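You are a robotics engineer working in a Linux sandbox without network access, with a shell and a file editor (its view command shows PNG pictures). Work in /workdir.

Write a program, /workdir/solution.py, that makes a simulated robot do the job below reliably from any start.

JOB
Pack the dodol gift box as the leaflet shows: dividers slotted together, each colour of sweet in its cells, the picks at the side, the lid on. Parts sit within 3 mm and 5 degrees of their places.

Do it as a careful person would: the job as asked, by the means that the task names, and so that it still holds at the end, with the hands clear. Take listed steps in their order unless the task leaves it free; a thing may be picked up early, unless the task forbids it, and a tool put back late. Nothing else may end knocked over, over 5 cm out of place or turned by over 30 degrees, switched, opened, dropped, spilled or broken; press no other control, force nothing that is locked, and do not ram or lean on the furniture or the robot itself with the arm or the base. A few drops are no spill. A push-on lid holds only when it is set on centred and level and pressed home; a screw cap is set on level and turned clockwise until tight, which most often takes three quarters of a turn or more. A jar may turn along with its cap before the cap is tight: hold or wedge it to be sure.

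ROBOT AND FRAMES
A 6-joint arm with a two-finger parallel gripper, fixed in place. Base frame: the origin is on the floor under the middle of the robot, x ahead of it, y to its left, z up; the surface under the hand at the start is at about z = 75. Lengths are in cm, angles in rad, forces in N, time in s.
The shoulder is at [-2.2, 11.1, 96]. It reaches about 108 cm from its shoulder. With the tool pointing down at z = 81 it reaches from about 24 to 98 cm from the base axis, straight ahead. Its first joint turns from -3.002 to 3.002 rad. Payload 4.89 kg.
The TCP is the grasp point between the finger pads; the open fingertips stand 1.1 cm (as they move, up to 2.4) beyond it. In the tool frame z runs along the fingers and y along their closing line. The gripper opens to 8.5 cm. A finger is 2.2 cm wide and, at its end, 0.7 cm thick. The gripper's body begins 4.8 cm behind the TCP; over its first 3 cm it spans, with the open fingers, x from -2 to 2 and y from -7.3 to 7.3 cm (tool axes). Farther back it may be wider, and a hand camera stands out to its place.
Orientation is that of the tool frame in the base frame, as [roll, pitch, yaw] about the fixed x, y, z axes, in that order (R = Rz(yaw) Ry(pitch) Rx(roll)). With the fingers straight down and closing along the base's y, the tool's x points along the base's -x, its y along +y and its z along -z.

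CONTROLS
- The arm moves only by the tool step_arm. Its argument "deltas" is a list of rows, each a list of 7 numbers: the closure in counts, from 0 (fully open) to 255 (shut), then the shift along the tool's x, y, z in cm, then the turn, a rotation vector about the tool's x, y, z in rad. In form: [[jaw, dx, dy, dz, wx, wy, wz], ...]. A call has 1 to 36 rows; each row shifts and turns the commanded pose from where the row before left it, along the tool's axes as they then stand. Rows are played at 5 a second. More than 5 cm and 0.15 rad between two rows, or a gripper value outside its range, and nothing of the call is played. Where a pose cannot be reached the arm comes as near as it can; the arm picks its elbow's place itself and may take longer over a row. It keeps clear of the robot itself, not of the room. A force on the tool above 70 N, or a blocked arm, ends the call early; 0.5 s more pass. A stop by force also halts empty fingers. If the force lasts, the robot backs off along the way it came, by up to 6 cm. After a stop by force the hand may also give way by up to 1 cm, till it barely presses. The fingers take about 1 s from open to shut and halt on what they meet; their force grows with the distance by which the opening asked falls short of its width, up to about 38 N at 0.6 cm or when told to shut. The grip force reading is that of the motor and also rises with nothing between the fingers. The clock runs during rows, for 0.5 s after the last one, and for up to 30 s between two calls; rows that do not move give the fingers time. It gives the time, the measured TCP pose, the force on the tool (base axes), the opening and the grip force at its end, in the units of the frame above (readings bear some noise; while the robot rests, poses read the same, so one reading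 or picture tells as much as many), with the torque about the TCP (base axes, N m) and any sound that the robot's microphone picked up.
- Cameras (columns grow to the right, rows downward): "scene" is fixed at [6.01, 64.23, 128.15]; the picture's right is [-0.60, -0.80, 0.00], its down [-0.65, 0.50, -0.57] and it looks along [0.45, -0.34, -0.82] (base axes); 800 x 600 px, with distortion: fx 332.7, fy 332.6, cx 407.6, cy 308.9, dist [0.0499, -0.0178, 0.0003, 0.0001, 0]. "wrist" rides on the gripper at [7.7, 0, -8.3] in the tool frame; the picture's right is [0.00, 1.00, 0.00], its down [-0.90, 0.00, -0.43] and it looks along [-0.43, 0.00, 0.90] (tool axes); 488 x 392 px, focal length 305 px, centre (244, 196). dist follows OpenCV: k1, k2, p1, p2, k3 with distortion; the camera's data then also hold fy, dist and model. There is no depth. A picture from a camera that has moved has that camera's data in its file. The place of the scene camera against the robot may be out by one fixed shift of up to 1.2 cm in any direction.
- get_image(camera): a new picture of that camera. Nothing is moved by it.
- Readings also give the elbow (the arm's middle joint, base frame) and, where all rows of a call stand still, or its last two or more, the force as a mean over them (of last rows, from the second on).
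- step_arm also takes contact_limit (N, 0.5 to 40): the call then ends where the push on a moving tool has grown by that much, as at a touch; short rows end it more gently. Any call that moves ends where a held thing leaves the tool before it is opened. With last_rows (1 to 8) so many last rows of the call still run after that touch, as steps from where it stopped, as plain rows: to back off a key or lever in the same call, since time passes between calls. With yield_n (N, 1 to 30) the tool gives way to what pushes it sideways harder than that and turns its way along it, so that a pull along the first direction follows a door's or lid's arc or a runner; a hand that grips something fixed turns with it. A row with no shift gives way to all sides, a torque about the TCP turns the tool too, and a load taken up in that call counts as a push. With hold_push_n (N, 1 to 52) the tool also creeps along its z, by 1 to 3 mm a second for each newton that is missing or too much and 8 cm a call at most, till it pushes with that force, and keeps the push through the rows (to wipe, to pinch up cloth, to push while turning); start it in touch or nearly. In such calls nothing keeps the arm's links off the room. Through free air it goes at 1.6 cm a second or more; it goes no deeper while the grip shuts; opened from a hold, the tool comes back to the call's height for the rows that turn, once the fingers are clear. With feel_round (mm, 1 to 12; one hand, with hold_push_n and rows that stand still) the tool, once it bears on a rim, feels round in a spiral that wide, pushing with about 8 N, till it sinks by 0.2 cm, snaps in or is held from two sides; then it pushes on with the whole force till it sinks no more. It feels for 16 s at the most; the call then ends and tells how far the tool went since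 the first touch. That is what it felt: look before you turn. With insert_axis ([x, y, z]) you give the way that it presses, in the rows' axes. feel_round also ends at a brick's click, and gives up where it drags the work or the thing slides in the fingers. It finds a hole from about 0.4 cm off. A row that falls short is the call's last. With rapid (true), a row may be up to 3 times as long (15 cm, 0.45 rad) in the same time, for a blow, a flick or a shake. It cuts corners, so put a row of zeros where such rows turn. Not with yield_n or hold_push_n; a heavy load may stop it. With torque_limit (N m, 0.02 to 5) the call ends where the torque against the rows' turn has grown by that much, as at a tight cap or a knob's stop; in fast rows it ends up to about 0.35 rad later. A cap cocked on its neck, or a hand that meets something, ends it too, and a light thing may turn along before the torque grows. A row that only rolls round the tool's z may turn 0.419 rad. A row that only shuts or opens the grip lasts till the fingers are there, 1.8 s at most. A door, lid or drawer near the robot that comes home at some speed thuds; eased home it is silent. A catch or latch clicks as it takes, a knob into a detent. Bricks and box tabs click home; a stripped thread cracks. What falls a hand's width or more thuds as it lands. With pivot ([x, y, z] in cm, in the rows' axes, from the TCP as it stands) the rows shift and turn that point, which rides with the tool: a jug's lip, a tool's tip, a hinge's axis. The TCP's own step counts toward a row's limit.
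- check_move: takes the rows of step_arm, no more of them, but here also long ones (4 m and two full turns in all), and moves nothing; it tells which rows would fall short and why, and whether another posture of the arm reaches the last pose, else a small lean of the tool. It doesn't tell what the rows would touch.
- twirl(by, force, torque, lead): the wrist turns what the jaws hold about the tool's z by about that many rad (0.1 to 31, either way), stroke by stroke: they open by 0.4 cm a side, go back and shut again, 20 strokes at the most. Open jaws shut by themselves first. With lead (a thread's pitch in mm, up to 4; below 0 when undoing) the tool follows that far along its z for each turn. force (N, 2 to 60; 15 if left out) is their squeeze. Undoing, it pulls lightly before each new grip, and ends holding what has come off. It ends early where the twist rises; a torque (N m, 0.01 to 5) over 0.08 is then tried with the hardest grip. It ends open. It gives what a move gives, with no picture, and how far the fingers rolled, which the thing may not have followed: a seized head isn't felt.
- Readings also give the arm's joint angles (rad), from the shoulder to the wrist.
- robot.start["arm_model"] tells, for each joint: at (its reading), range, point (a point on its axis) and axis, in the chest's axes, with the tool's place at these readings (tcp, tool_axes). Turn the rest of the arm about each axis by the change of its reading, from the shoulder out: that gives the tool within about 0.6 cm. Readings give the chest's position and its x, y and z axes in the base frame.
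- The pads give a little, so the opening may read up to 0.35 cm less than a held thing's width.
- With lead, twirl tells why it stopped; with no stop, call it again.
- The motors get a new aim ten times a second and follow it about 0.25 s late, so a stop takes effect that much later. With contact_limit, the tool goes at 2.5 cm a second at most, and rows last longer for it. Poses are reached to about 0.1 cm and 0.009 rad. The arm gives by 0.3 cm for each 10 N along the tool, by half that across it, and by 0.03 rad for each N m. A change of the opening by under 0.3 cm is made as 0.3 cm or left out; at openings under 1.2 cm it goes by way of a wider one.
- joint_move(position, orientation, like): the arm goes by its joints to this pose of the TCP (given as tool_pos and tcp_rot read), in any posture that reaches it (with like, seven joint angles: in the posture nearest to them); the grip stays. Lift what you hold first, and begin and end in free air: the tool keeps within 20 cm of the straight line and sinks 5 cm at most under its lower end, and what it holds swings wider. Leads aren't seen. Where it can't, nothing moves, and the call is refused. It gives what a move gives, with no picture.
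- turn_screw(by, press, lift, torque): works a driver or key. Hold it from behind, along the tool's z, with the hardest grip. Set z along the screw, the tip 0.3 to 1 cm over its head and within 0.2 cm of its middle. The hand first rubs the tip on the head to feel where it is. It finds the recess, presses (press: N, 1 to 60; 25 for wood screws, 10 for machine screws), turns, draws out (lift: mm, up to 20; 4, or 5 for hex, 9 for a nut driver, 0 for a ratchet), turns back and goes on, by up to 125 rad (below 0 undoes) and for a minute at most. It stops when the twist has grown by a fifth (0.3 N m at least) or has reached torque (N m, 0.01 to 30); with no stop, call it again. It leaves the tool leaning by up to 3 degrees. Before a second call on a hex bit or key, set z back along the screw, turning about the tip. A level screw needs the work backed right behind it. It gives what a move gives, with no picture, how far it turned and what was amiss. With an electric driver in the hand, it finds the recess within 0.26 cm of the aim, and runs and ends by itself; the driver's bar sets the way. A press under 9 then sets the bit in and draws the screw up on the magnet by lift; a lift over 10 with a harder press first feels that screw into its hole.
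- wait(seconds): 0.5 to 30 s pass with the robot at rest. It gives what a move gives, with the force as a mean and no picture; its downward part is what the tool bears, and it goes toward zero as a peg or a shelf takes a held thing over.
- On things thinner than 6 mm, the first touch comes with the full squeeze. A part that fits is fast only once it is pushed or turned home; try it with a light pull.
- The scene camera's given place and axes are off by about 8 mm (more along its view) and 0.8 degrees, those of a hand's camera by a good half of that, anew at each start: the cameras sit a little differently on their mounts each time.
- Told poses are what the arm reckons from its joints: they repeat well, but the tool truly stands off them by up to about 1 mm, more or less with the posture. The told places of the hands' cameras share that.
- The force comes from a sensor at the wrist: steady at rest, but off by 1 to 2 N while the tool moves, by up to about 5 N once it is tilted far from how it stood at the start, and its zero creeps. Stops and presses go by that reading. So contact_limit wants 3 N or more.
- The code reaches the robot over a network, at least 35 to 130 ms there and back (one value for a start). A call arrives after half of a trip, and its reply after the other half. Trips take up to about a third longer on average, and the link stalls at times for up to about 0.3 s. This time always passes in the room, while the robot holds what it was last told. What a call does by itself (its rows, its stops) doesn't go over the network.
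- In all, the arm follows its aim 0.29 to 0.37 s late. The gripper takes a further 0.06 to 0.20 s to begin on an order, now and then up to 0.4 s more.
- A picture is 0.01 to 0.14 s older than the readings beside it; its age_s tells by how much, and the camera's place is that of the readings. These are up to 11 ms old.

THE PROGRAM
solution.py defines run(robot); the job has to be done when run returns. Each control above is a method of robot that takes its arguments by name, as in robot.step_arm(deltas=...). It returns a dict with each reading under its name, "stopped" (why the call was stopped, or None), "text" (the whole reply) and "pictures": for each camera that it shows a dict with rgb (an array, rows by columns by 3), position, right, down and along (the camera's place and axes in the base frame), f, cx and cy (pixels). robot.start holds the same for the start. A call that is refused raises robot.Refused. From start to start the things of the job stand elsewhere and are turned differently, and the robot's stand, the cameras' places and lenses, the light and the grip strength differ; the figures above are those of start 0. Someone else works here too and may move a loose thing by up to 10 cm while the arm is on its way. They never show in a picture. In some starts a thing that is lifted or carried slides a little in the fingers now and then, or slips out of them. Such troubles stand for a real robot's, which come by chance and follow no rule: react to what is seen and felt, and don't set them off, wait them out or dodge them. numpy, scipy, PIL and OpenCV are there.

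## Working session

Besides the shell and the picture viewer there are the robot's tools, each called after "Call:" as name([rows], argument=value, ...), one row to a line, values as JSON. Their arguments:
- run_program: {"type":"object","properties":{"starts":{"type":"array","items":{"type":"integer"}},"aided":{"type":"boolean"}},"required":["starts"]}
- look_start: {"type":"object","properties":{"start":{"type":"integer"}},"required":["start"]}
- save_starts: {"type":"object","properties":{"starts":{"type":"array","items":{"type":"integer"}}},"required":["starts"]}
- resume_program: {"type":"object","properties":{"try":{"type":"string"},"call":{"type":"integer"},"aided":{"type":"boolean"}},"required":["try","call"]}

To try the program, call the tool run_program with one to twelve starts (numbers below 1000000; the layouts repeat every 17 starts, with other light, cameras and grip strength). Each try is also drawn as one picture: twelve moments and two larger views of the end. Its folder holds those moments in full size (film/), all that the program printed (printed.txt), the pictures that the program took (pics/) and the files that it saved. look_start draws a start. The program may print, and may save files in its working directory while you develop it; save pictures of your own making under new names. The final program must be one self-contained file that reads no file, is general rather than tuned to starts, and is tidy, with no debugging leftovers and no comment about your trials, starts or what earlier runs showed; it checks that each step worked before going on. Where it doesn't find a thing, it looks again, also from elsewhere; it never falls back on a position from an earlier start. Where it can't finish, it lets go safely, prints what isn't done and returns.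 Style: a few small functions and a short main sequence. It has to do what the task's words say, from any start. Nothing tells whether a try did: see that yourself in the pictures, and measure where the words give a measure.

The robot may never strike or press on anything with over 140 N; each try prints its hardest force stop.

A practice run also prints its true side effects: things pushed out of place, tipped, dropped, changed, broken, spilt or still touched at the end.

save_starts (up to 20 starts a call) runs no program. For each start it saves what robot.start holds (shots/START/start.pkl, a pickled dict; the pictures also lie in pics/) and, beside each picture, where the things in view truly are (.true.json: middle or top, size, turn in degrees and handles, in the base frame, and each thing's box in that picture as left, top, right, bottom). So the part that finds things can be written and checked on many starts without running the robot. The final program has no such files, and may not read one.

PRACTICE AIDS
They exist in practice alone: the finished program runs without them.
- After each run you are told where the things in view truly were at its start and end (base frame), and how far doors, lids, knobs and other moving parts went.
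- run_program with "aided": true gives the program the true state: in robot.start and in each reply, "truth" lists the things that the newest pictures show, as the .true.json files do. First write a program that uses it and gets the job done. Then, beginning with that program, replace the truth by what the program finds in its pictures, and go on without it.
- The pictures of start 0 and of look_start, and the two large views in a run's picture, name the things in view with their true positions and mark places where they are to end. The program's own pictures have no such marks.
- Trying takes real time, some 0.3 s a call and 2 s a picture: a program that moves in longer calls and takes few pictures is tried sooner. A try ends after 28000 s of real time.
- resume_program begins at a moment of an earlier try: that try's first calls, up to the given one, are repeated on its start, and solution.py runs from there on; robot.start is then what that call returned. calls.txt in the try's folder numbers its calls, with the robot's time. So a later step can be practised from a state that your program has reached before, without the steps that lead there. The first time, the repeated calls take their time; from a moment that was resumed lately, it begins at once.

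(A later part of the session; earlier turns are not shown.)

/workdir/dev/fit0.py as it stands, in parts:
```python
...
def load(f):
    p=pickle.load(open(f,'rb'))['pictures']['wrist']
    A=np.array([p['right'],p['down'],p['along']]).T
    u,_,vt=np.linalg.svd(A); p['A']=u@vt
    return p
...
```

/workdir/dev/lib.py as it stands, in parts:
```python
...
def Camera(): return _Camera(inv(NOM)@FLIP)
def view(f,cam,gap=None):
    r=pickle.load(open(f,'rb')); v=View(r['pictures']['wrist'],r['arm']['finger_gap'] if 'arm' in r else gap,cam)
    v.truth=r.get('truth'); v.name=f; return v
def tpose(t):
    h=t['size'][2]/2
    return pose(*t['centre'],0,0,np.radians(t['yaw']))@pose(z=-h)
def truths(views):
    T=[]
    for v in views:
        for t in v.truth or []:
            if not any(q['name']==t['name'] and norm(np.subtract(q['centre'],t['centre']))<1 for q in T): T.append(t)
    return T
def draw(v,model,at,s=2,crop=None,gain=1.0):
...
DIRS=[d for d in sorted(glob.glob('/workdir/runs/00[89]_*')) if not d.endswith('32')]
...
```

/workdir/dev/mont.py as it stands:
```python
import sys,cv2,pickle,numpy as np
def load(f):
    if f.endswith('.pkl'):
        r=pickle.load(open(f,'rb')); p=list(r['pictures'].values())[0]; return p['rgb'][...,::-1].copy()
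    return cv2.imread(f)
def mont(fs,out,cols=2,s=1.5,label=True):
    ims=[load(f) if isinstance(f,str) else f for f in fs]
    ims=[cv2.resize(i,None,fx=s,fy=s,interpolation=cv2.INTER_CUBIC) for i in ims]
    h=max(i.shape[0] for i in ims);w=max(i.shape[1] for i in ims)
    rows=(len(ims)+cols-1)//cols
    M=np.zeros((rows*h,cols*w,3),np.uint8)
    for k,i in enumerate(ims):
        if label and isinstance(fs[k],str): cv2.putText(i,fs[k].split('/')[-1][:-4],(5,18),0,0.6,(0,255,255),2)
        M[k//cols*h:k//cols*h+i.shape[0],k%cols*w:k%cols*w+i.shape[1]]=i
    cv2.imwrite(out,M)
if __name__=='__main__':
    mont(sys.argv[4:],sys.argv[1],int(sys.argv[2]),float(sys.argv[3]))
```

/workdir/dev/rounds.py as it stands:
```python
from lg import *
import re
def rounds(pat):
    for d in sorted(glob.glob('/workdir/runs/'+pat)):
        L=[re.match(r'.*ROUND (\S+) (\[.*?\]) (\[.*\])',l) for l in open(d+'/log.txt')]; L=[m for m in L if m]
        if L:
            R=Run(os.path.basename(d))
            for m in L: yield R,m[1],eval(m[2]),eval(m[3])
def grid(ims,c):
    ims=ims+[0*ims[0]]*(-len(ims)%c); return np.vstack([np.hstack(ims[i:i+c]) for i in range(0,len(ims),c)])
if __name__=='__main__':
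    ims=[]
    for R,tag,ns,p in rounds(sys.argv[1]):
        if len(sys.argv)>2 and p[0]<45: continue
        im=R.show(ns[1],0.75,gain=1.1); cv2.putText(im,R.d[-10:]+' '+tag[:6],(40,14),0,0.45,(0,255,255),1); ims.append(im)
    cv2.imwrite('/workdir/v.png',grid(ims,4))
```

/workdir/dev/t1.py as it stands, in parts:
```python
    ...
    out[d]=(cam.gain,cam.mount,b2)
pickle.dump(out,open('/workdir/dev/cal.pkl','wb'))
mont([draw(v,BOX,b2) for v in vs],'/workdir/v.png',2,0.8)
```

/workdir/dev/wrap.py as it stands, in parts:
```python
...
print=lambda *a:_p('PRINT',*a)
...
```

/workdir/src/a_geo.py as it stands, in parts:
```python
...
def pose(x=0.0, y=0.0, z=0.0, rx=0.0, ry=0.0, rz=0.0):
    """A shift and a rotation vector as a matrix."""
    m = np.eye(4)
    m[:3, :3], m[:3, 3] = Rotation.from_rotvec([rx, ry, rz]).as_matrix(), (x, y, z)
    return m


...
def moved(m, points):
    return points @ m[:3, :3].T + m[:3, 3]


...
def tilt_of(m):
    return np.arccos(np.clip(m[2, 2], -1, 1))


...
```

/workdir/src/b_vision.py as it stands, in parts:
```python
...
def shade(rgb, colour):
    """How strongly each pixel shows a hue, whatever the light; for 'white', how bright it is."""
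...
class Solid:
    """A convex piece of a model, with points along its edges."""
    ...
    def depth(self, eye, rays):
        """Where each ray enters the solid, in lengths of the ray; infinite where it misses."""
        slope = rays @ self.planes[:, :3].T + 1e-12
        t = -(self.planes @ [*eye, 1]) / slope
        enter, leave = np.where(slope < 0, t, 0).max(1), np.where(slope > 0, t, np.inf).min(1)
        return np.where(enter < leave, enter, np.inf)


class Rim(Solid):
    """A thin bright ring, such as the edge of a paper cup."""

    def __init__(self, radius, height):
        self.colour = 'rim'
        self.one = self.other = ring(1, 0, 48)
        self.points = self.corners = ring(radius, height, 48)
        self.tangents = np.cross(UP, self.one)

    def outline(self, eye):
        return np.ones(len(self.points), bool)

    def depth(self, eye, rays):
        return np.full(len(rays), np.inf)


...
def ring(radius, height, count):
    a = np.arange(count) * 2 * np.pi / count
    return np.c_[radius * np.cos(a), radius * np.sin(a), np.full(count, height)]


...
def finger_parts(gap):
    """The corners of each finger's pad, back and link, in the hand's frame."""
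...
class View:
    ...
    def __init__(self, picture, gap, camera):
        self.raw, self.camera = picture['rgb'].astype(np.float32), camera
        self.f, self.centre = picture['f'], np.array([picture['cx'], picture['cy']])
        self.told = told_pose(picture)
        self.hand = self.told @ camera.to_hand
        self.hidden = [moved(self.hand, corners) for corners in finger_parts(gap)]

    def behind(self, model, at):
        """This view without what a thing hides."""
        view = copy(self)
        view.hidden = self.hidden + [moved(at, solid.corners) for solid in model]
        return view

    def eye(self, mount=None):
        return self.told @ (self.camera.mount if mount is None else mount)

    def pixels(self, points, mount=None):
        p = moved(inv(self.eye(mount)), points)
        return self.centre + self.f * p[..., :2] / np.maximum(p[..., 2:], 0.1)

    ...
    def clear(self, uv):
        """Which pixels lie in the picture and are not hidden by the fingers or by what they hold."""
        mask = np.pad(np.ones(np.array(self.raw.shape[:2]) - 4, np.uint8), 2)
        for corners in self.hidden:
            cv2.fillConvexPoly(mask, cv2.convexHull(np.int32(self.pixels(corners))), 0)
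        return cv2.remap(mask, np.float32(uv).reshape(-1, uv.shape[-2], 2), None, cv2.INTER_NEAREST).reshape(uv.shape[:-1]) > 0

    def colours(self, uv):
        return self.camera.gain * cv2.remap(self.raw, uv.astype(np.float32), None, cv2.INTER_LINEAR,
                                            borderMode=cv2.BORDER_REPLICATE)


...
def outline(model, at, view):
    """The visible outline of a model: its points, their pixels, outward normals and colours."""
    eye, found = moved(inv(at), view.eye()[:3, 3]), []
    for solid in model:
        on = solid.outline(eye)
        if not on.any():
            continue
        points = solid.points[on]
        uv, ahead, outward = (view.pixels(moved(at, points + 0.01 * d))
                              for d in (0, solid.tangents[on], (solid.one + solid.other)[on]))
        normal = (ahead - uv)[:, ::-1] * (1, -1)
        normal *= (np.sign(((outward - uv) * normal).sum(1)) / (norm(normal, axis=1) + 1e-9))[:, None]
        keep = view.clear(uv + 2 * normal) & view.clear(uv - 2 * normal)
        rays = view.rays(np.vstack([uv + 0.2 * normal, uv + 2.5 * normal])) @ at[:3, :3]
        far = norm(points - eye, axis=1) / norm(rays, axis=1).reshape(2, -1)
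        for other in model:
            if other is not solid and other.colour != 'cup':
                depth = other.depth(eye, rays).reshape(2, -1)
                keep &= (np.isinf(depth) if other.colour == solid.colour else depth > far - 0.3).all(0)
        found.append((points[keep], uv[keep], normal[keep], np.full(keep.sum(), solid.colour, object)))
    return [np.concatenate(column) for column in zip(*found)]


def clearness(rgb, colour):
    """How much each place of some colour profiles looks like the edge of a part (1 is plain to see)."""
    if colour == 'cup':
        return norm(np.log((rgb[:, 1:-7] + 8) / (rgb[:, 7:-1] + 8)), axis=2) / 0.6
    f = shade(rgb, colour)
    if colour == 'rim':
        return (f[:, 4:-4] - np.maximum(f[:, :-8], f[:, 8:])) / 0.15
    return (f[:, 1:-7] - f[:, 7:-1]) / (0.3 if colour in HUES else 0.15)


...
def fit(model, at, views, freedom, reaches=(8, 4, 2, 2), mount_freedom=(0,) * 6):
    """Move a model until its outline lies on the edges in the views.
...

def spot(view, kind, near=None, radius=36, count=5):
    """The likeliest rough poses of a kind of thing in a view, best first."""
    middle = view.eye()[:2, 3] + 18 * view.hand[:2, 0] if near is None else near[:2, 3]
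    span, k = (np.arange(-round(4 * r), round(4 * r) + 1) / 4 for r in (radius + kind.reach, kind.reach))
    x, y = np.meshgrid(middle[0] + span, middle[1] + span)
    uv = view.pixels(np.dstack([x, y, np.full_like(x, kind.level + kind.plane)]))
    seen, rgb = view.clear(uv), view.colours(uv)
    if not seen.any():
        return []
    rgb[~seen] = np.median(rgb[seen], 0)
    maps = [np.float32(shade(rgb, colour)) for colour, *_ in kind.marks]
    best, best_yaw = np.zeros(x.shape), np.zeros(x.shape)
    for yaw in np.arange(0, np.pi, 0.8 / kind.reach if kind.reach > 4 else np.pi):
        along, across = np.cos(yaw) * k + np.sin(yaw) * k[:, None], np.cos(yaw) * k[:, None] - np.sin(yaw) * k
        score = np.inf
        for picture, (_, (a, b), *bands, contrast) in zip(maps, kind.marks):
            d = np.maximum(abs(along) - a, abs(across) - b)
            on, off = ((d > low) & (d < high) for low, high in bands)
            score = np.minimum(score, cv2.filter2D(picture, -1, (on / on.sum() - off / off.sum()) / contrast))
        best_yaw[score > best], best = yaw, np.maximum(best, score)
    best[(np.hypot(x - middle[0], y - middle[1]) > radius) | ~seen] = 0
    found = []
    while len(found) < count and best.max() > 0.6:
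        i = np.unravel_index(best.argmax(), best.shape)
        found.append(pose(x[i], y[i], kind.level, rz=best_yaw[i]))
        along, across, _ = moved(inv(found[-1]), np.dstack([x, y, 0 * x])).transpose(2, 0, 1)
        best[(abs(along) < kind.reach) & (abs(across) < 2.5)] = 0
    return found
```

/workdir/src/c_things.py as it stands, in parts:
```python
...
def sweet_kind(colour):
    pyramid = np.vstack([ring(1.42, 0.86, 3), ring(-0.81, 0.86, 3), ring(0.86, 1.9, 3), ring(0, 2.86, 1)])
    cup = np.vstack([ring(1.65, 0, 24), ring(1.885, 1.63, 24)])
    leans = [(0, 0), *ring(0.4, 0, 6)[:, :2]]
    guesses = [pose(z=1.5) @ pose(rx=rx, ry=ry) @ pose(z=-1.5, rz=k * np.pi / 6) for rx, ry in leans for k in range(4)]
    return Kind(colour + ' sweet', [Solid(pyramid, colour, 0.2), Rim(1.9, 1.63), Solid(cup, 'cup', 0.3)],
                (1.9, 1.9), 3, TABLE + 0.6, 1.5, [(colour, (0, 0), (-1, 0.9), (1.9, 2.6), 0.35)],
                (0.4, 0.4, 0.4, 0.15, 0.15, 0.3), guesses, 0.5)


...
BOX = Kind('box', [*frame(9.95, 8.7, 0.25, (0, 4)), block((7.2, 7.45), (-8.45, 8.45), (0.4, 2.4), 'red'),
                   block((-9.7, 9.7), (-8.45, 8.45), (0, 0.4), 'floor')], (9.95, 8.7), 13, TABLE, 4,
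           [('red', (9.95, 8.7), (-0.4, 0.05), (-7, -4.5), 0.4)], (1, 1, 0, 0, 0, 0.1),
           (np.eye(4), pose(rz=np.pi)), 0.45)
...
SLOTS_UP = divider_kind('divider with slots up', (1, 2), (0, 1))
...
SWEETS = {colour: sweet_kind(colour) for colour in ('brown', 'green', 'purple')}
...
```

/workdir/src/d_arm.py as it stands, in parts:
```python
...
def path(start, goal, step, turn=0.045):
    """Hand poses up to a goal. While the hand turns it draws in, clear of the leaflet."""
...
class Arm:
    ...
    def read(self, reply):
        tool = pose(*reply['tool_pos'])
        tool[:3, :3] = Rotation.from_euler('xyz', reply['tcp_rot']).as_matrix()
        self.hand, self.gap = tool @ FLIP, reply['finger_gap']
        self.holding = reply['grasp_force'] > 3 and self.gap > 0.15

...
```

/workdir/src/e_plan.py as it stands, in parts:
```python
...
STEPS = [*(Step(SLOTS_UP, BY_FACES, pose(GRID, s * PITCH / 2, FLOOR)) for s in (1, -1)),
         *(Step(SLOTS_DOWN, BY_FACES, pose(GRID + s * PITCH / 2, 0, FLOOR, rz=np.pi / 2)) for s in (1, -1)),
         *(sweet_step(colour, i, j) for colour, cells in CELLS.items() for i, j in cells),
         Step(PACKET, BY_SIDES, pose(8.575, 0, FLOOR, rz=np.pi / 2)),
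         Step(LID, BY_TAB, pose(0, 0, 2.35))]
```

```bash
cd /workdir; for s in 13 10; do echo == $s; grep -E "STOP|MISHAP|RESULT|GAP|grip|pick .* held|fit check" runs/017_start$s/log.txt | sed 's/the force on the tool changed by as much a*/force/'| cut -c1-120 | head -48; done
```

```text
== 13
[31] grip 255 gap 1.04 23.3N t 84.7 [52.08, -4.1, 80.52]
[31] MISHAP in pick the fingers missed the brown sweet
[31] MISHAP 0 the fingers missed the brown sweet 1.04
[43] grip 222 1.44 7.5
[44]   STOP stopped in row 3: the held thing left the tool; the commande t 105.3 [65.29, 51.91, 82.51] F [-0.5, -0.2, 0.
[44] MISHAP in pick a move was stopped
[44] MISHAP 1 a move was stopped 1.04
[56] grip 255 gap 1.12 22.4N t 121.8 [75.55, 51.68, 80.45]
[57]   STOP stopped in row 5: the held thing left the tool; the commande t 123.2 [75.52, 51.65, 83.13] F [-0.8, 0.2, 0.6
[57] MISHAP in pick a move was stopped
[57] MISHAP 2 a move was stopped 0.0
[69] grip 255 gap 1.24 22.7N t 142.7 [53.62, -17.04, 80.38]
[70]   STOP stopped in row 4: the held thing left the tool; the commande t 143.8 [53.63, -16.82, 82.45] F [-1.0, 0.4, 0.
[70] MISHAP in pick a move was stopped
[70] MISHAP 3 a move was stopped 0.0
[82] grip 222 1.52 8.6
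[83]   STOP stopped in row 3: the held thing left the tool; the commande t 165.0 [64.21, 41.75, 82.52] F [-0.9, -0.4, 1.
[83] MISHAP in pick a move was stopped
[83] MISHAP 4 a move was stopped 1.04
[95] grip 255 gap 1.2 22.8N t 182.2 [73.62, 40.25, 80.4]
[96]   STOP stopped in row 4: the held thing left the tool; the commande t 183.3 [73.5, 40.24, 82.35] F [-0.1, 0.2, 0.9]
[96] MISHAP in pick a move was stopped
[96] MISHAP 5 a move was stopped 0.0
[108] grip 255 gap 1.16 22.5N t 202.2 [51.24, -25.47, 80.43]
[109]   STOP stopped in row 4: the held thing left the tool; the commande t 203.3 [51.18, -25.4, 82.46] F [-0.9, 0.0, 1.
[109] MISHAP in pick a move was stopped
[109] MISHAP 6 a move was stopped 0.0
[121] grip 222 1.48 6.8
[122]   STOP stopped in row 4: the held thing left the tool; the commande t 222.6 [65.5, 30.96, 82.74] F [-0.8, -0.6, 1.
[122] MISHAP in pick a move was stopped
[122] MISHAP 7 a move was stopped 1.08
[134] grip 255 gap 1.52 22.7N t 238.8 [74.15, 33.17, 80.16]
[135]   STOP stopped in row 4: the held thing left the tool; the commande t 240.0 [74.12, 33.13, 82.5] F [-0.6, 0.1, 0.4
[135] MISHAP in pick a move was stopped
[135] MISHAP 8 a move was stopped 0.0
== 10
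[31] grip 255 gap 0.0 32.8N t 81.0 [57.49, -13.27, 81.09]
[31] MISHAP in pick the fingers missed the brown sweet
[31] MISHAP 0 the fingers missed the brown sweet 0.0
[43] grip 222 1.4 10.1
[44]   STOP stopped in row 4: the held thing left the tool; the commande t 102.1 [66.96, 46.74, 82.5] F [-0.8, -1.2, -0.
[44] MISHAP in pick a move was stopped
[44] MISHAP 1 a move was stopped 1.09
[56] grip 255 gap 0.0 33.0N t 118.4 [76.71, 49.1, 81.06]
[56] MISHAP in pick the fingers missed the brown sweet
[56] MISHAP 2 the fingers missed the brown sweet 0.0
[68] grip 255 gap 0.51 39.0N t 139.7 [41.57, -13.15, 80.06]
[68] MISHAP in pick the fingers missed the green sweet
[68] MISHAP 3 the fingers missed the green sweet 0.51
[80] grip 222 1.44 12.2
[81]   STOP stopped in row 4: the held thing left the tool; the commande t 162.8 [69.1, 37.62, 82.77] F [-0.5, -1.1, -0.
[81] MISHAP in pick a move was stopped
[81] MISHAP 4 a move was stopped 1.09
[93] grip 255 gap 0.0 32.4N t 180.5 [78.29, 41.37, 81.07]
[93] MISHAP in pick the fingers missed the green sweet
[93] MISHAP 5 the fingers missed the green sweet 0.0
[105] grip 255 gap 0.0 32.5N t 201.7 [43.99, -25.04, 80.27]
[105] MISHAP in pick the fingers missed the purple sweet
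[105] MISHAP 6 the fingers missed the purple sweet 0.0
[117] grip 222 1.25 3.7
[118]   STOP stopped in row 4: the held thing left the tool; the commande t 223.8 [68.88, 30.44, 82.68] F [-0.2, -1.0, -
[118] MISHAP in pick a move was stopped
[118] MISHAP 7 a move was stopped 1.09
[130] grip 255 gap 0.35 37.7N t 242.4 [77.39, 26.81, 80.94]
[130] MISHAP in pick the fingers missed the purple sweet
[130] MISHAP 8 the fingers missed the purple sweet 0.35
```

```bash
cd /workdir; cat > dev/t18.py <<'EOF'
from lib import *
C=pickle.load(open('/workdir/dev/cal.pkl','rb')); ims=[]; seen=set()
for d in DIRS:
    s=int(d.split('start')[1])%17
    if s in seen: continue
    seen.add(s); cam=Camera()
    fs=sorted(glob.glob(d+'/survey*.pkl')); 
    if not fs: continue
    V=[view(f,cam,8.5) for f in fs]
    y,x=np.meshgrid(np.arange(80,-45,-.45),np.arange(100,18,-.45)); P=np.dstack([x,y,0*x+75]); im=np.zeros((*x.shape,3)); best=np.full(x.shape,1e9)
    for v in V:
        uv=v.pixels(P); ok=v.clear(uv); dd=np.where(ok,np.hypot(x-v.eye()[0,3],y-v.eye()[1,3]),1e9); m=dd<best; im[m]=v.colours(uv)[m]; best=np.minimum(best,dd)
    im=np.uint8(np.clip(im[...,::-1],0,255)).copy()
    cv2.rectangle(im,(int((80-36)/.45),int((100-46)/.45)),(int((80-0)/.45),int((100-32)/.45)),(0,255,255),1); cv2.putText(im,str(s),(3,14),0,.5,(0,255,255)); ims.append(im)
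ims+=[0*ims[0]]*(-len(ims)%4); cv2.imwrite('/workdir/v.png',np.vstack([np.hstack(ims[i:i+4]) for i in range(0,len(ims),4)]))
EOF
rm -f v.png; cd dev; ls ../runs/008_*0/ 2>/dev/null| head -30 | tr '\n' ' '; python3 t18.py
```

```text
(no output)
```

View /workdir/v.png

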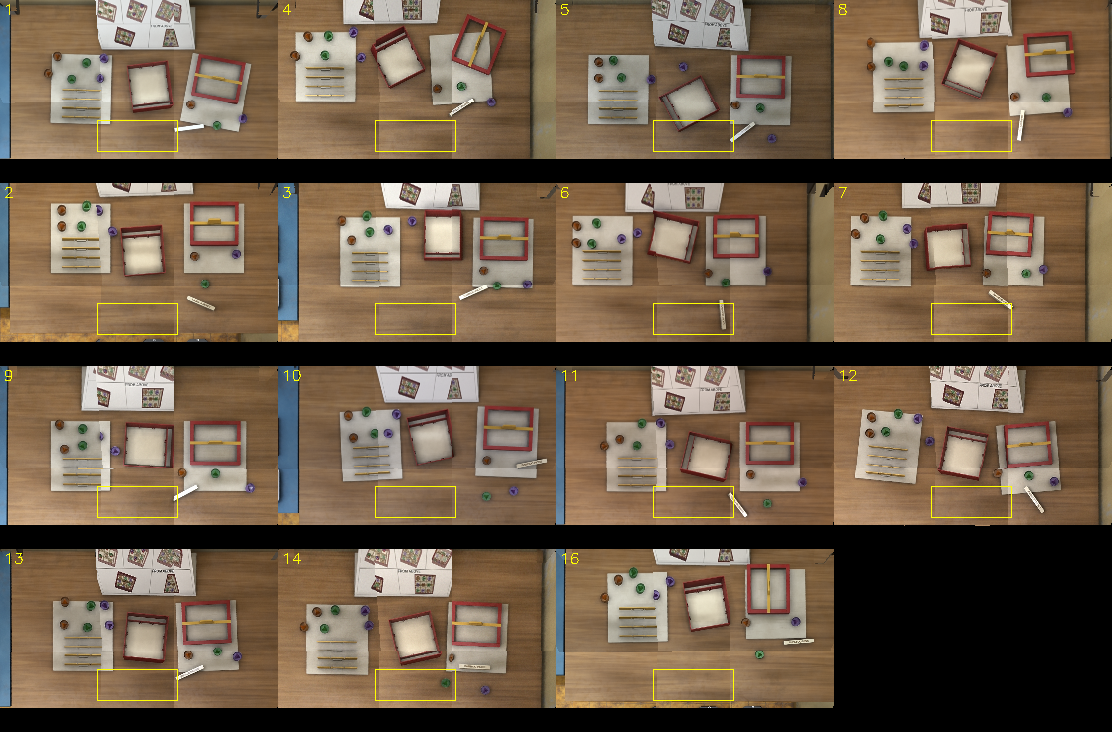

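```bash
cd /workdir && cp -r src src_v1 && python3 - <<'EOF'
import re
p='src/b_vision.py'; s=open(p).read()
s=s.replace('''        enter, leave = np.where(slope < 0, t, 0).max(1), np.where(slope > 0, t, np.inf).min(1)
        return np.where(enter < leave, enter, np.inf)
''','''        enter, leave = np.where(slope < 0, t, 0), np.where(slope > 0, t, np.inf).min(1)
        open_top = (self.planes[enter.argmax(1), 2] > 0.99) & (self.colour == 'cup')
        return np.where((enter.max(1) < leave) & ~open_top, enter.max(1), np.inf)
''')
s=s.replace('''    """A thin bright ring, such as the edge of a paper cup."""

    def __init__(self, radius, height):
        self.colour = 'rim'
''','''    """A ring of a paper cup: its thin bright rim, or the crease round its foot."""

    def __init__(self, radius, height, colour):
        self.colour = colour
''')
s=s.replace('''        self.hidden = [moved(self.hand, corners) for corners in finger_parts(gap)]

    def behind(self, model, at):
        """This view without what a thing hides."""
        view = copy(self)
        view.hidden = self.hidden + [moved(at, solid.corners) for solid in model]
        return view
''','''        self.mask = np.pad(np.ones(np.array(self.raw.shape[:2]) - 4, np.uint8), 2)
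        self.hide(moved(self.hand, corners) for corners in finger_parts(gap))

    def hide(self, bodies):
        self.mask = self.mask.copy()
        for corners in bodies:
            cv2.fillConvexPoly(self.mask, cv2.convexHull(np.int32(self.pixels(corners))), 0)

    def without(self, things):
        """This view without the pixels of some things, given as kinds and poses."""
        view = copy(self)
        view.hide(moved(at, solid.corners) for kind, at in things for solid in kind.model)
        return view
''')
a=s.index('        """Which pixels lie in the picture'); b=s.index('    def colours')
s=s[:a]+'''        """Which pixels lie in the picture and are not hidden."""
        grid = np.float32(uv).reshape(-1, uv.shape[-2], 2)
        return cv2.remap(self.mask, grid, None, cv2.INTER_NEAREST).reshape(uv.shape[:-1]) > 0

'''+s[b:]
s=s.replace("if other is not solid and other.colour != 'cup':","if other is not solid:")
s=s.replace("    if colour == 'cup':\n        return norm(np.log((rgb[:, 1:-7] + 8) / (rgb[:, 7:-1] + 8)), axis=2) / 0.6",
"    if colour in ('cup', 'crease'):\n        return norm(np.log((rgb[:, 1:-7] + 8) / (rgb[:, 7:-1] + 8)), axis=2) / (0.6 if colour == 'cup' else 0.3)")
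a=s.index('def spot(')
s=s[:a]+'''def top_view(views, points, colours):
    """How some colours show at level points, as the views agree on it, and which points are seen."""
    pixels = [view.pixels(points) for view in views]
    seen = np.array([view.clear(uv) for view, uv in zip(views, pixels)])
    rgb = np.array([view.colours(uv) for view, uv in zip(views, pixels)])
    known = seen.sum(0) > len(views) // 2
    maps = [(shade(rgb, colour) * seen).sum(0) / np.maximum(seen.sum(0), 1) for colour in colours]
    return [np.float32(np.where(known, m, np.median(m[known]) if known.any() else 0)) for m in maps], known


def spot(views, kind, middle, radius, count, lifts=(0,), least=0.6):
    """The likeliest rough poses of a kind of thing round a place, at some heights over its usual one; best first."""
    span, k = (np.arange(-round(4 * r), round(4 * r) + 1) / 4 for r in (radius + kind.reach, kind.reach))
    x, y = np.meshgrid(middle[0] + span, middle[1] + span)
    best, best_yaw, best_z = np.zeros((3, *x.shape))
    for z in kind.level + np.array(lifts):
        maps, known = top_view(views, np.dstack([x, y, np.full_like(x, z + kind.plane)]), [m[0] for m in kind.marks])
        for yaw in np.arange(0, np.pi, 0.8 / kind.reach if kind.reach > 4 else np.pi):
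            along, across = np.cos(yaw) * k + np.sin(yaw) * k[:, None], np.cos(yaw) * k[:, None] - np.sin(yaw) * k
            score = 100.0 * (known & (np.hypot(x - middle[0], y - middle[1]) < radius))
            for picture, (_, (a, b), *bands, contrast) in zip(maps, kind.marks):
                d = np.maximum(abs(along) - a, abs(across) - b)
                on, off = ((d > low) & (d < high) for low, high in bands)
                score = np.minimum(score, cv2.filter2D(picture, -1, (on / on.sum() - off / off.sum()) / contrast))
            best_yaw[score > best], best_z[score > best], best = yaw, z, np.maximum(best, score)
    found = []
    while len(found) < count and best.max() > least:
        i = np.unravel_index(best.argmax(), best.shape)
        found.append(pose(x[i], y[i], best_z[i], rz=best_yaw[i]))
        along, across, _ = moved(inv(found[-1]), np.dstack([x, y, 0 * x])).transpose(2, 0, 1)
        best[(abs(along) < kind.reach) & (abs(across) < 2.5)] = 0
    return found
'''
open(p,'w').write(s)
p='src/c_things.py'; s=open(p).read()
s=s.replace("Rim(1.9, 1.63), Solid(cup, 'cup', 0.3)]","Ring(1.9, 1.63, 'rim'), Ring(1.62, 0, 'crease'), Solid(cup, 'cup', 0.3)]")
open(p,'w').write(s)
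p='src/b_vision.py'; s=open(p).read()
s=s.replace("class Rim(Solid)","class Ring(Solid)").replace('''        return np.ones(len(self.points), bool)
''','''        return np.full(len(self.points), self.colour == 'rim' or eye[2] < 0)
''')
open(p,'w').write(s)
EOF
cat > dev/t19.py <<'EOF'
from rounds import *
def about(z,**k): return pose(z=z)@pose(**k)@pose(z=-z)
SW=[about(1.2,rx=rx,ry=ry)@pose(rz=k*np.pi/3) for a,n in((0.9,7),(1.45,9),(2.0,8),(2.55,6),(3.14,1)) for rx,ry,_ in ring(a,0,n) for k in range(2 if a<1.6 else 1)]
DV=[about(1.2,ry=p)@about(1.2,rx=r) for p in(-.2,0,.2) for r in np.arange(8)*np.pi/4]
ims=[]
for R,tag,ns,p in rounds('01[56]_*'):
    if R.d.endswith('016_start9') and p[0]>62: continue
    if len(sys.argv)>1 and sys.argv[1] not in tag.replace('slip','divider'): continue
    kind=SWEETS[tag.split('_')[0]] if 'sweet' in tag else SLOTS_UP
    V=[R.view(n) for n in ns]; box=[e for e in R.ev if e['name']=='box' and e['n']<ns[0]][-1]['at']
    box=fit(BOX.model,box,V,(.5,.5,0,0,0,.03),(16,8,4,2))[0]
    packed=STEPS[:4] if R.d.split('/')[-1].startswith('016') else STEPS[:2] if tag=='slip' else []
    W=[v.without([(s.kind,box@s.place) for s in packed]) for v in V]
    t=time.time(); ro=spot(W,kind,p,10,3,np.arange(-1.5,4,.75),0.3); t1=time.time()-t
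    if not ro: print(tag,'nothing'); continue
    r=min(ro,key=lambda m:norm(m[:2,3]-p)) if kind is SLOTS_UP else ro[0]
    fr=(0.6,0.6,0.6,0.3,0.3,0.3) if kind is not SLOTS_UP else (1.5,.6,.6,.3,.1,.1)
    tr=[fit(kind.model,r@g,W,fr,(14,8,4)) for g in list(kind.guesses)[:4]+(DV if kind is SLOTS_UP else SW)]
    tr.sort(key=lambda f:-f[1]); fin=sorted([fit(kind.model,a,W,fr,(6,3,2,2)) for a,_ in tr[:5]],key=lambda f:-f[1]); at,sure=fin[0]
    c=moved(at,np.array([0,0,1.0 if kind is SLOTS_UP else 1.5])); T=[q for q in truths(V) if q['name'].split()[0]==('slotted' if kind is SLOTS_UP else tag.split('_')[0])]
    e=min((c-q['centre'] for q in T),key=norm) if T else 0
    print(R.d[-10:],tag[:6],len(ro),'rough',np.round(r[:3,3]+[0,0,kind.plane]-c,1),f'{sure:.2f} tilt {np.degrees(tilt_of(at)):.0f} err',np.round(e,1),[f'{s:.2f}/{np.degrees(tilt_of(a)):.0f}' for a,s in fin[1:]],f'{t1:.1f} {time.time()-t:.1f}s')
    ims.append(cv2.resize(draw(W[1],kind.model,at,2 if kind is SLOTS_UP else 3,140 if kind is SLOTS_UP else 55),(240,240),interpolation=cv2.INTER_AREA))
cv2.imwrite('/workdir/v.png',grid(ims,6))
EOF
rm -f v.png; cd dev; OMP_NUM_THREADS=1 python3 t19.py
```

```text
015_start1 slip 3 rough [ 0.2 -0.3 -0.2] 0.89 tilt 168 err [ 0.  -0.1 -0.1] ['0.89/168', '0.89/168', '0.77/12', '0.77/12'] 0.6 1.5s
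15_start10 divide 3 rough [-0.   0.1 -0.1] 0.78 tilt 0 err [ 0.1 -0.1 -0. ] ['0.78/0', '0.78/0', '0.78/0', '0.75/180'] 0.6 1.5s
15_start10 divide 3 rough [-0.3 -2.8  3.4] 0.88 tilt 106 err [ 0.1 -0.1  0.1] ['0.88/106', '0.88/106', '0.88/106', '0.73/74'] 0.6 1.5s
15_start13 divide 3 rough [ 0.  -0.  -0.1] 0.88 tilt 1 err [ 0.1 -0.  -0. ] ['0.88/1', '0.88/1', '0.88/1', '0.88/1'] 0.6 1.6s
15_start13 divide 3 rough [ 0.3 -0.2  0.6] 0.86 tilt 85 err [ 0.1 -0.1  0.1] ['0.86/85', '0.86/85', '0.86/85', '0.86/85'] 0.6 1.5s
015_start5 divide 3 rough [0.  0.  0.6] 0.84 tilt 1 err [-0. -0.  0.] ['0.84/1', '0.84/1', '0.84/1', '0.84/1'] 0.6 1.6s
015_start5 divide 3 rough [-1.   2.1  0.3] 0.86 tilt 21 err [-0.1 -0.1  0.1] ['0.57/21', '0.57/21', '0.57/21', '0.56/159'] 0.6 1.6s
015_start8 divide 3 rough [0.1 0.1 0.6] 0.82 tilt 2 err [-0.  -0.2  0. ] ['0.82/2', '0.82/2', '0.82/2', '0.82/2'] 0.7 1.6s
015_start8 divide 3 rough [-2.8  0.3  0.4] 0.79 tilt 97 err [-0.  -0.2  0.1] ['0.73/83', '0.58/89', '0.56/85', '0.55/98'] 0.6 1.6s
016_start3 brown_ 2 rough [-0.1  0.1 -0.9] 0.79 tilt 1 err [-0.2  0.  -0. ] ['0.79/1', '0.79/0', '0.79/1', '0.79/1'] 0.0 1.1s
016_start3 green_ 2 rough [-0.   0.1 -0.2] 0.79 tilt 1 err [-0.2 -0.   0. ] ['0.79/0', '0.79/0', '0.79/0', '0.79/0'] 0.0 1.1s
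016_start3 purple 1 rough [-0.   0.1 -0.1] 0.78 tilt 0 err [-0.1 -0.  -0. ] ['0.78/0', '0.78/0', '0.78/0', '0.64/1'] 0.0 1.1s
016_start3 brown_ 3 rough [ 1.4 -0.1 -1. ] 0.71 tilt 0 err [-0.1  0.1 -0. ] ['0.71/0', '0.54/151', '0.54/151', '0.53/154'] 0.0 1.0s
016_start3 green_ 2 rough [-0.   0.2 -0.6] 0.71 tilt 1 err [-0.2 -0.   0. ] ['0.71/1', '0.71/1', '0.71/1', '0.59/128'] 0.0 1.0s
016_start3 purple 3 rough [-0.5  0.1  0.4] 0.73 tilt 140 err [-0.2  0.1 -0. ] ['0.72/140', '0.72/140', '0.70/140', '0.70/139'] 0.0 1.0s
016_start7 brown_ 2 rough [ 0.1 -0.1 -0.9] 0.66 tilt 1 err [-0.   0.1 -0. ] ['0.66/1', '0.66/1', '0.66/1', '0.54/151'] 0.0 1.0s
016_start7 green_ 3 rough [-0.1  0.1 -0.1] 0.73 tilt 1 err [-0.   0.1 -0.1] ['0.73/1', '0.73/1', '0.73/1', '0.73/1'] 0.0 1.1s
016_start7 purple 2 rough [-0.1 -0.  -0.1] 0.70 tilt 1 err [-0.  0. -0.] ['0.70/1', '0.70/1', '0.70/1', '0.70/1'] 0.0 1.1s
016_start7 brown_ 3 rough [0.1 0.1 0.4] 0.68 tilt 142 err [-0.1  0.1  0. ] ['0.67/142', '0.67/142', '0.67/142', '0.37/164'] 0.0 1.1s
016_start7 green_ 1 rough [0.3 0.3 0.3] 0.67 tilt 142 err [ 0.  -0.   0.1] ['0.67/142', '0.44/142', '0.42/161', '0.41/147'] 0.0 1.1s
016_start7 purple 1 rough [0.3 0.2 0.4] 0.68 tilt 142 err [-0.   0.1  0. ] ['0.68/142', '0.68/142', '0.38/165', '0.37/164'] 0.0 1.2s
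016_start9 brown_ 3 rough [ 0.1 -0.1 -0.9] 0.75 tilt 0 err [ 0.1  0.  -0. ] ['0.75/0', '0.75/0', '0.75/0', '0.75/0'] 0.0 1.1s
016_start9 green_ 2 rough [ 0.  -0.  -0.1] 0.80 tilt 1 err [ 0.2 -0.  -0. ] ['0.80/1', '0.80/1', '0.80/1', '0.80/1'] 0.0 1.1s
016_start9 purple 1 rough [ 0.1 -0.1 -0.1] 0.76 tilt 1 err [ 0.2  0.  -0. ] ['0.76/1', '0.76/1', '0.76/1', '0.76/1'] 0.0 1.1s
016_start9 brown_ 3 rough [ 0.1 -0.  -0.2] 0.65 tilt 1 err [ 0.1 -0.   0. ] ['0.65/1', '0.65/1', '0.65/1', '0.54/161'] 0.0 1.1s
```

View /workdir/v.png

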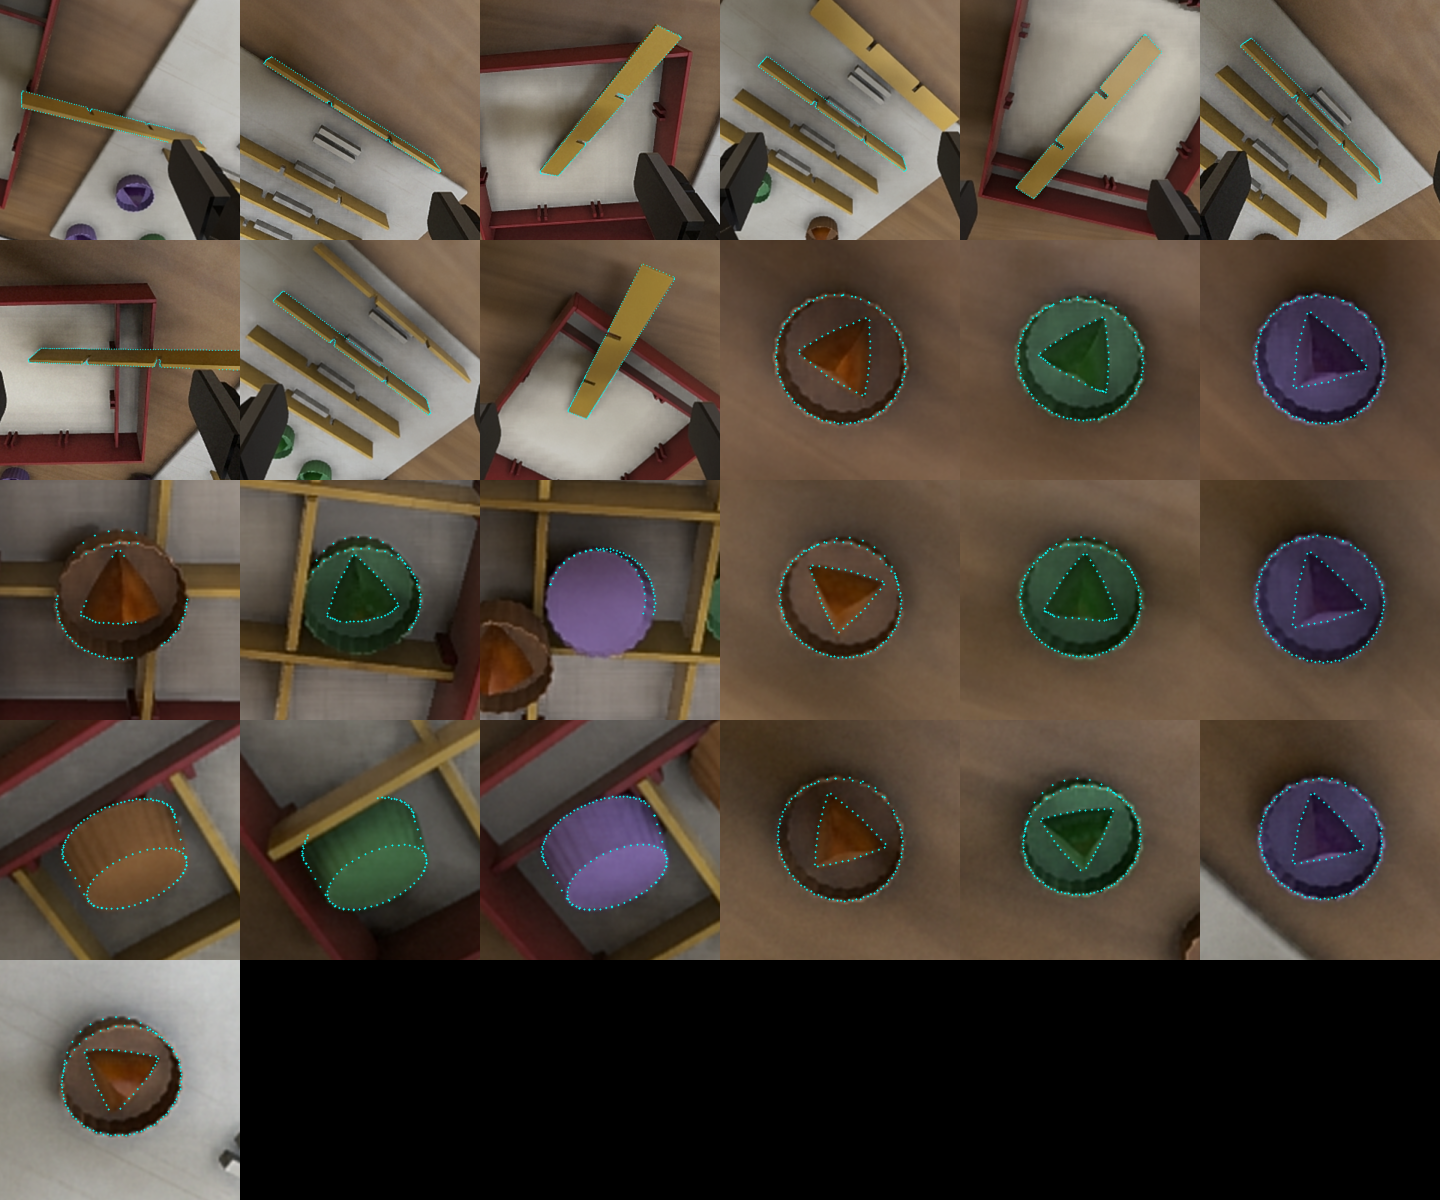

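```bash
cd /workdir && cat > dev/t20.py <<'EOF'
from lib import *
ims=[]
for d in DIRS[:12:2]:
    for nm in('pka','pkb'):
        f=d+f'/{nm}.pkl'
        if not os.path.exists(f): continue
        v=view(f,Camera(),8.5); t=[t for t in v.truth if 'packet' in t['name']][0]
        ims.append(cv2.resize(draw(v,None,tpose(t),1.5,115),(260,260),interpolation=cv2.INTER_AREA))
ims=ims[:10]; cv2.imwrite('/workdir/v.png',np.vstack([np.hstack(ims[i:i+5]) for i in (0,5)]))
EOF
rm -f v.png; cd dev; python3 t20.py
```

```text
Traceback (most recent call last):
  File "/workdir/dev/t20.py", line 8, in <module>
    ims.append(cv2.resize(draw(v,None,tpose(t),1.5,115),(260,260),interpolation=cv2.INTER_AREA))
                          ~~~~^^^^^^^^^^^^^^^^^^^^^^^^^
  File "/workdir/dev/lib.py", line 29, in draw
    im=cv2.copyMakeBorder(im,k,k,k,k,0); c=np.clip(c,0,[488*s,392*s]); im=im[c[1]:c[1]+2*k,c[0]:c[0]+2*k]
                                                                          ~~^^^^^^^^^^^^^^^^^^^^^^^^^^^^^
TypeError: slice indices must be integers or None or have an __index__ method
```

View /workdir/v.png

```text
The path /workdir/v.png does not exist. Please provide a valid path.
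```

```bash
cd /workdir/dev; sed -i 's/,1.5,115)/,2,115)/' t20.py; python3 t20.py
```

```text
(no output)
```

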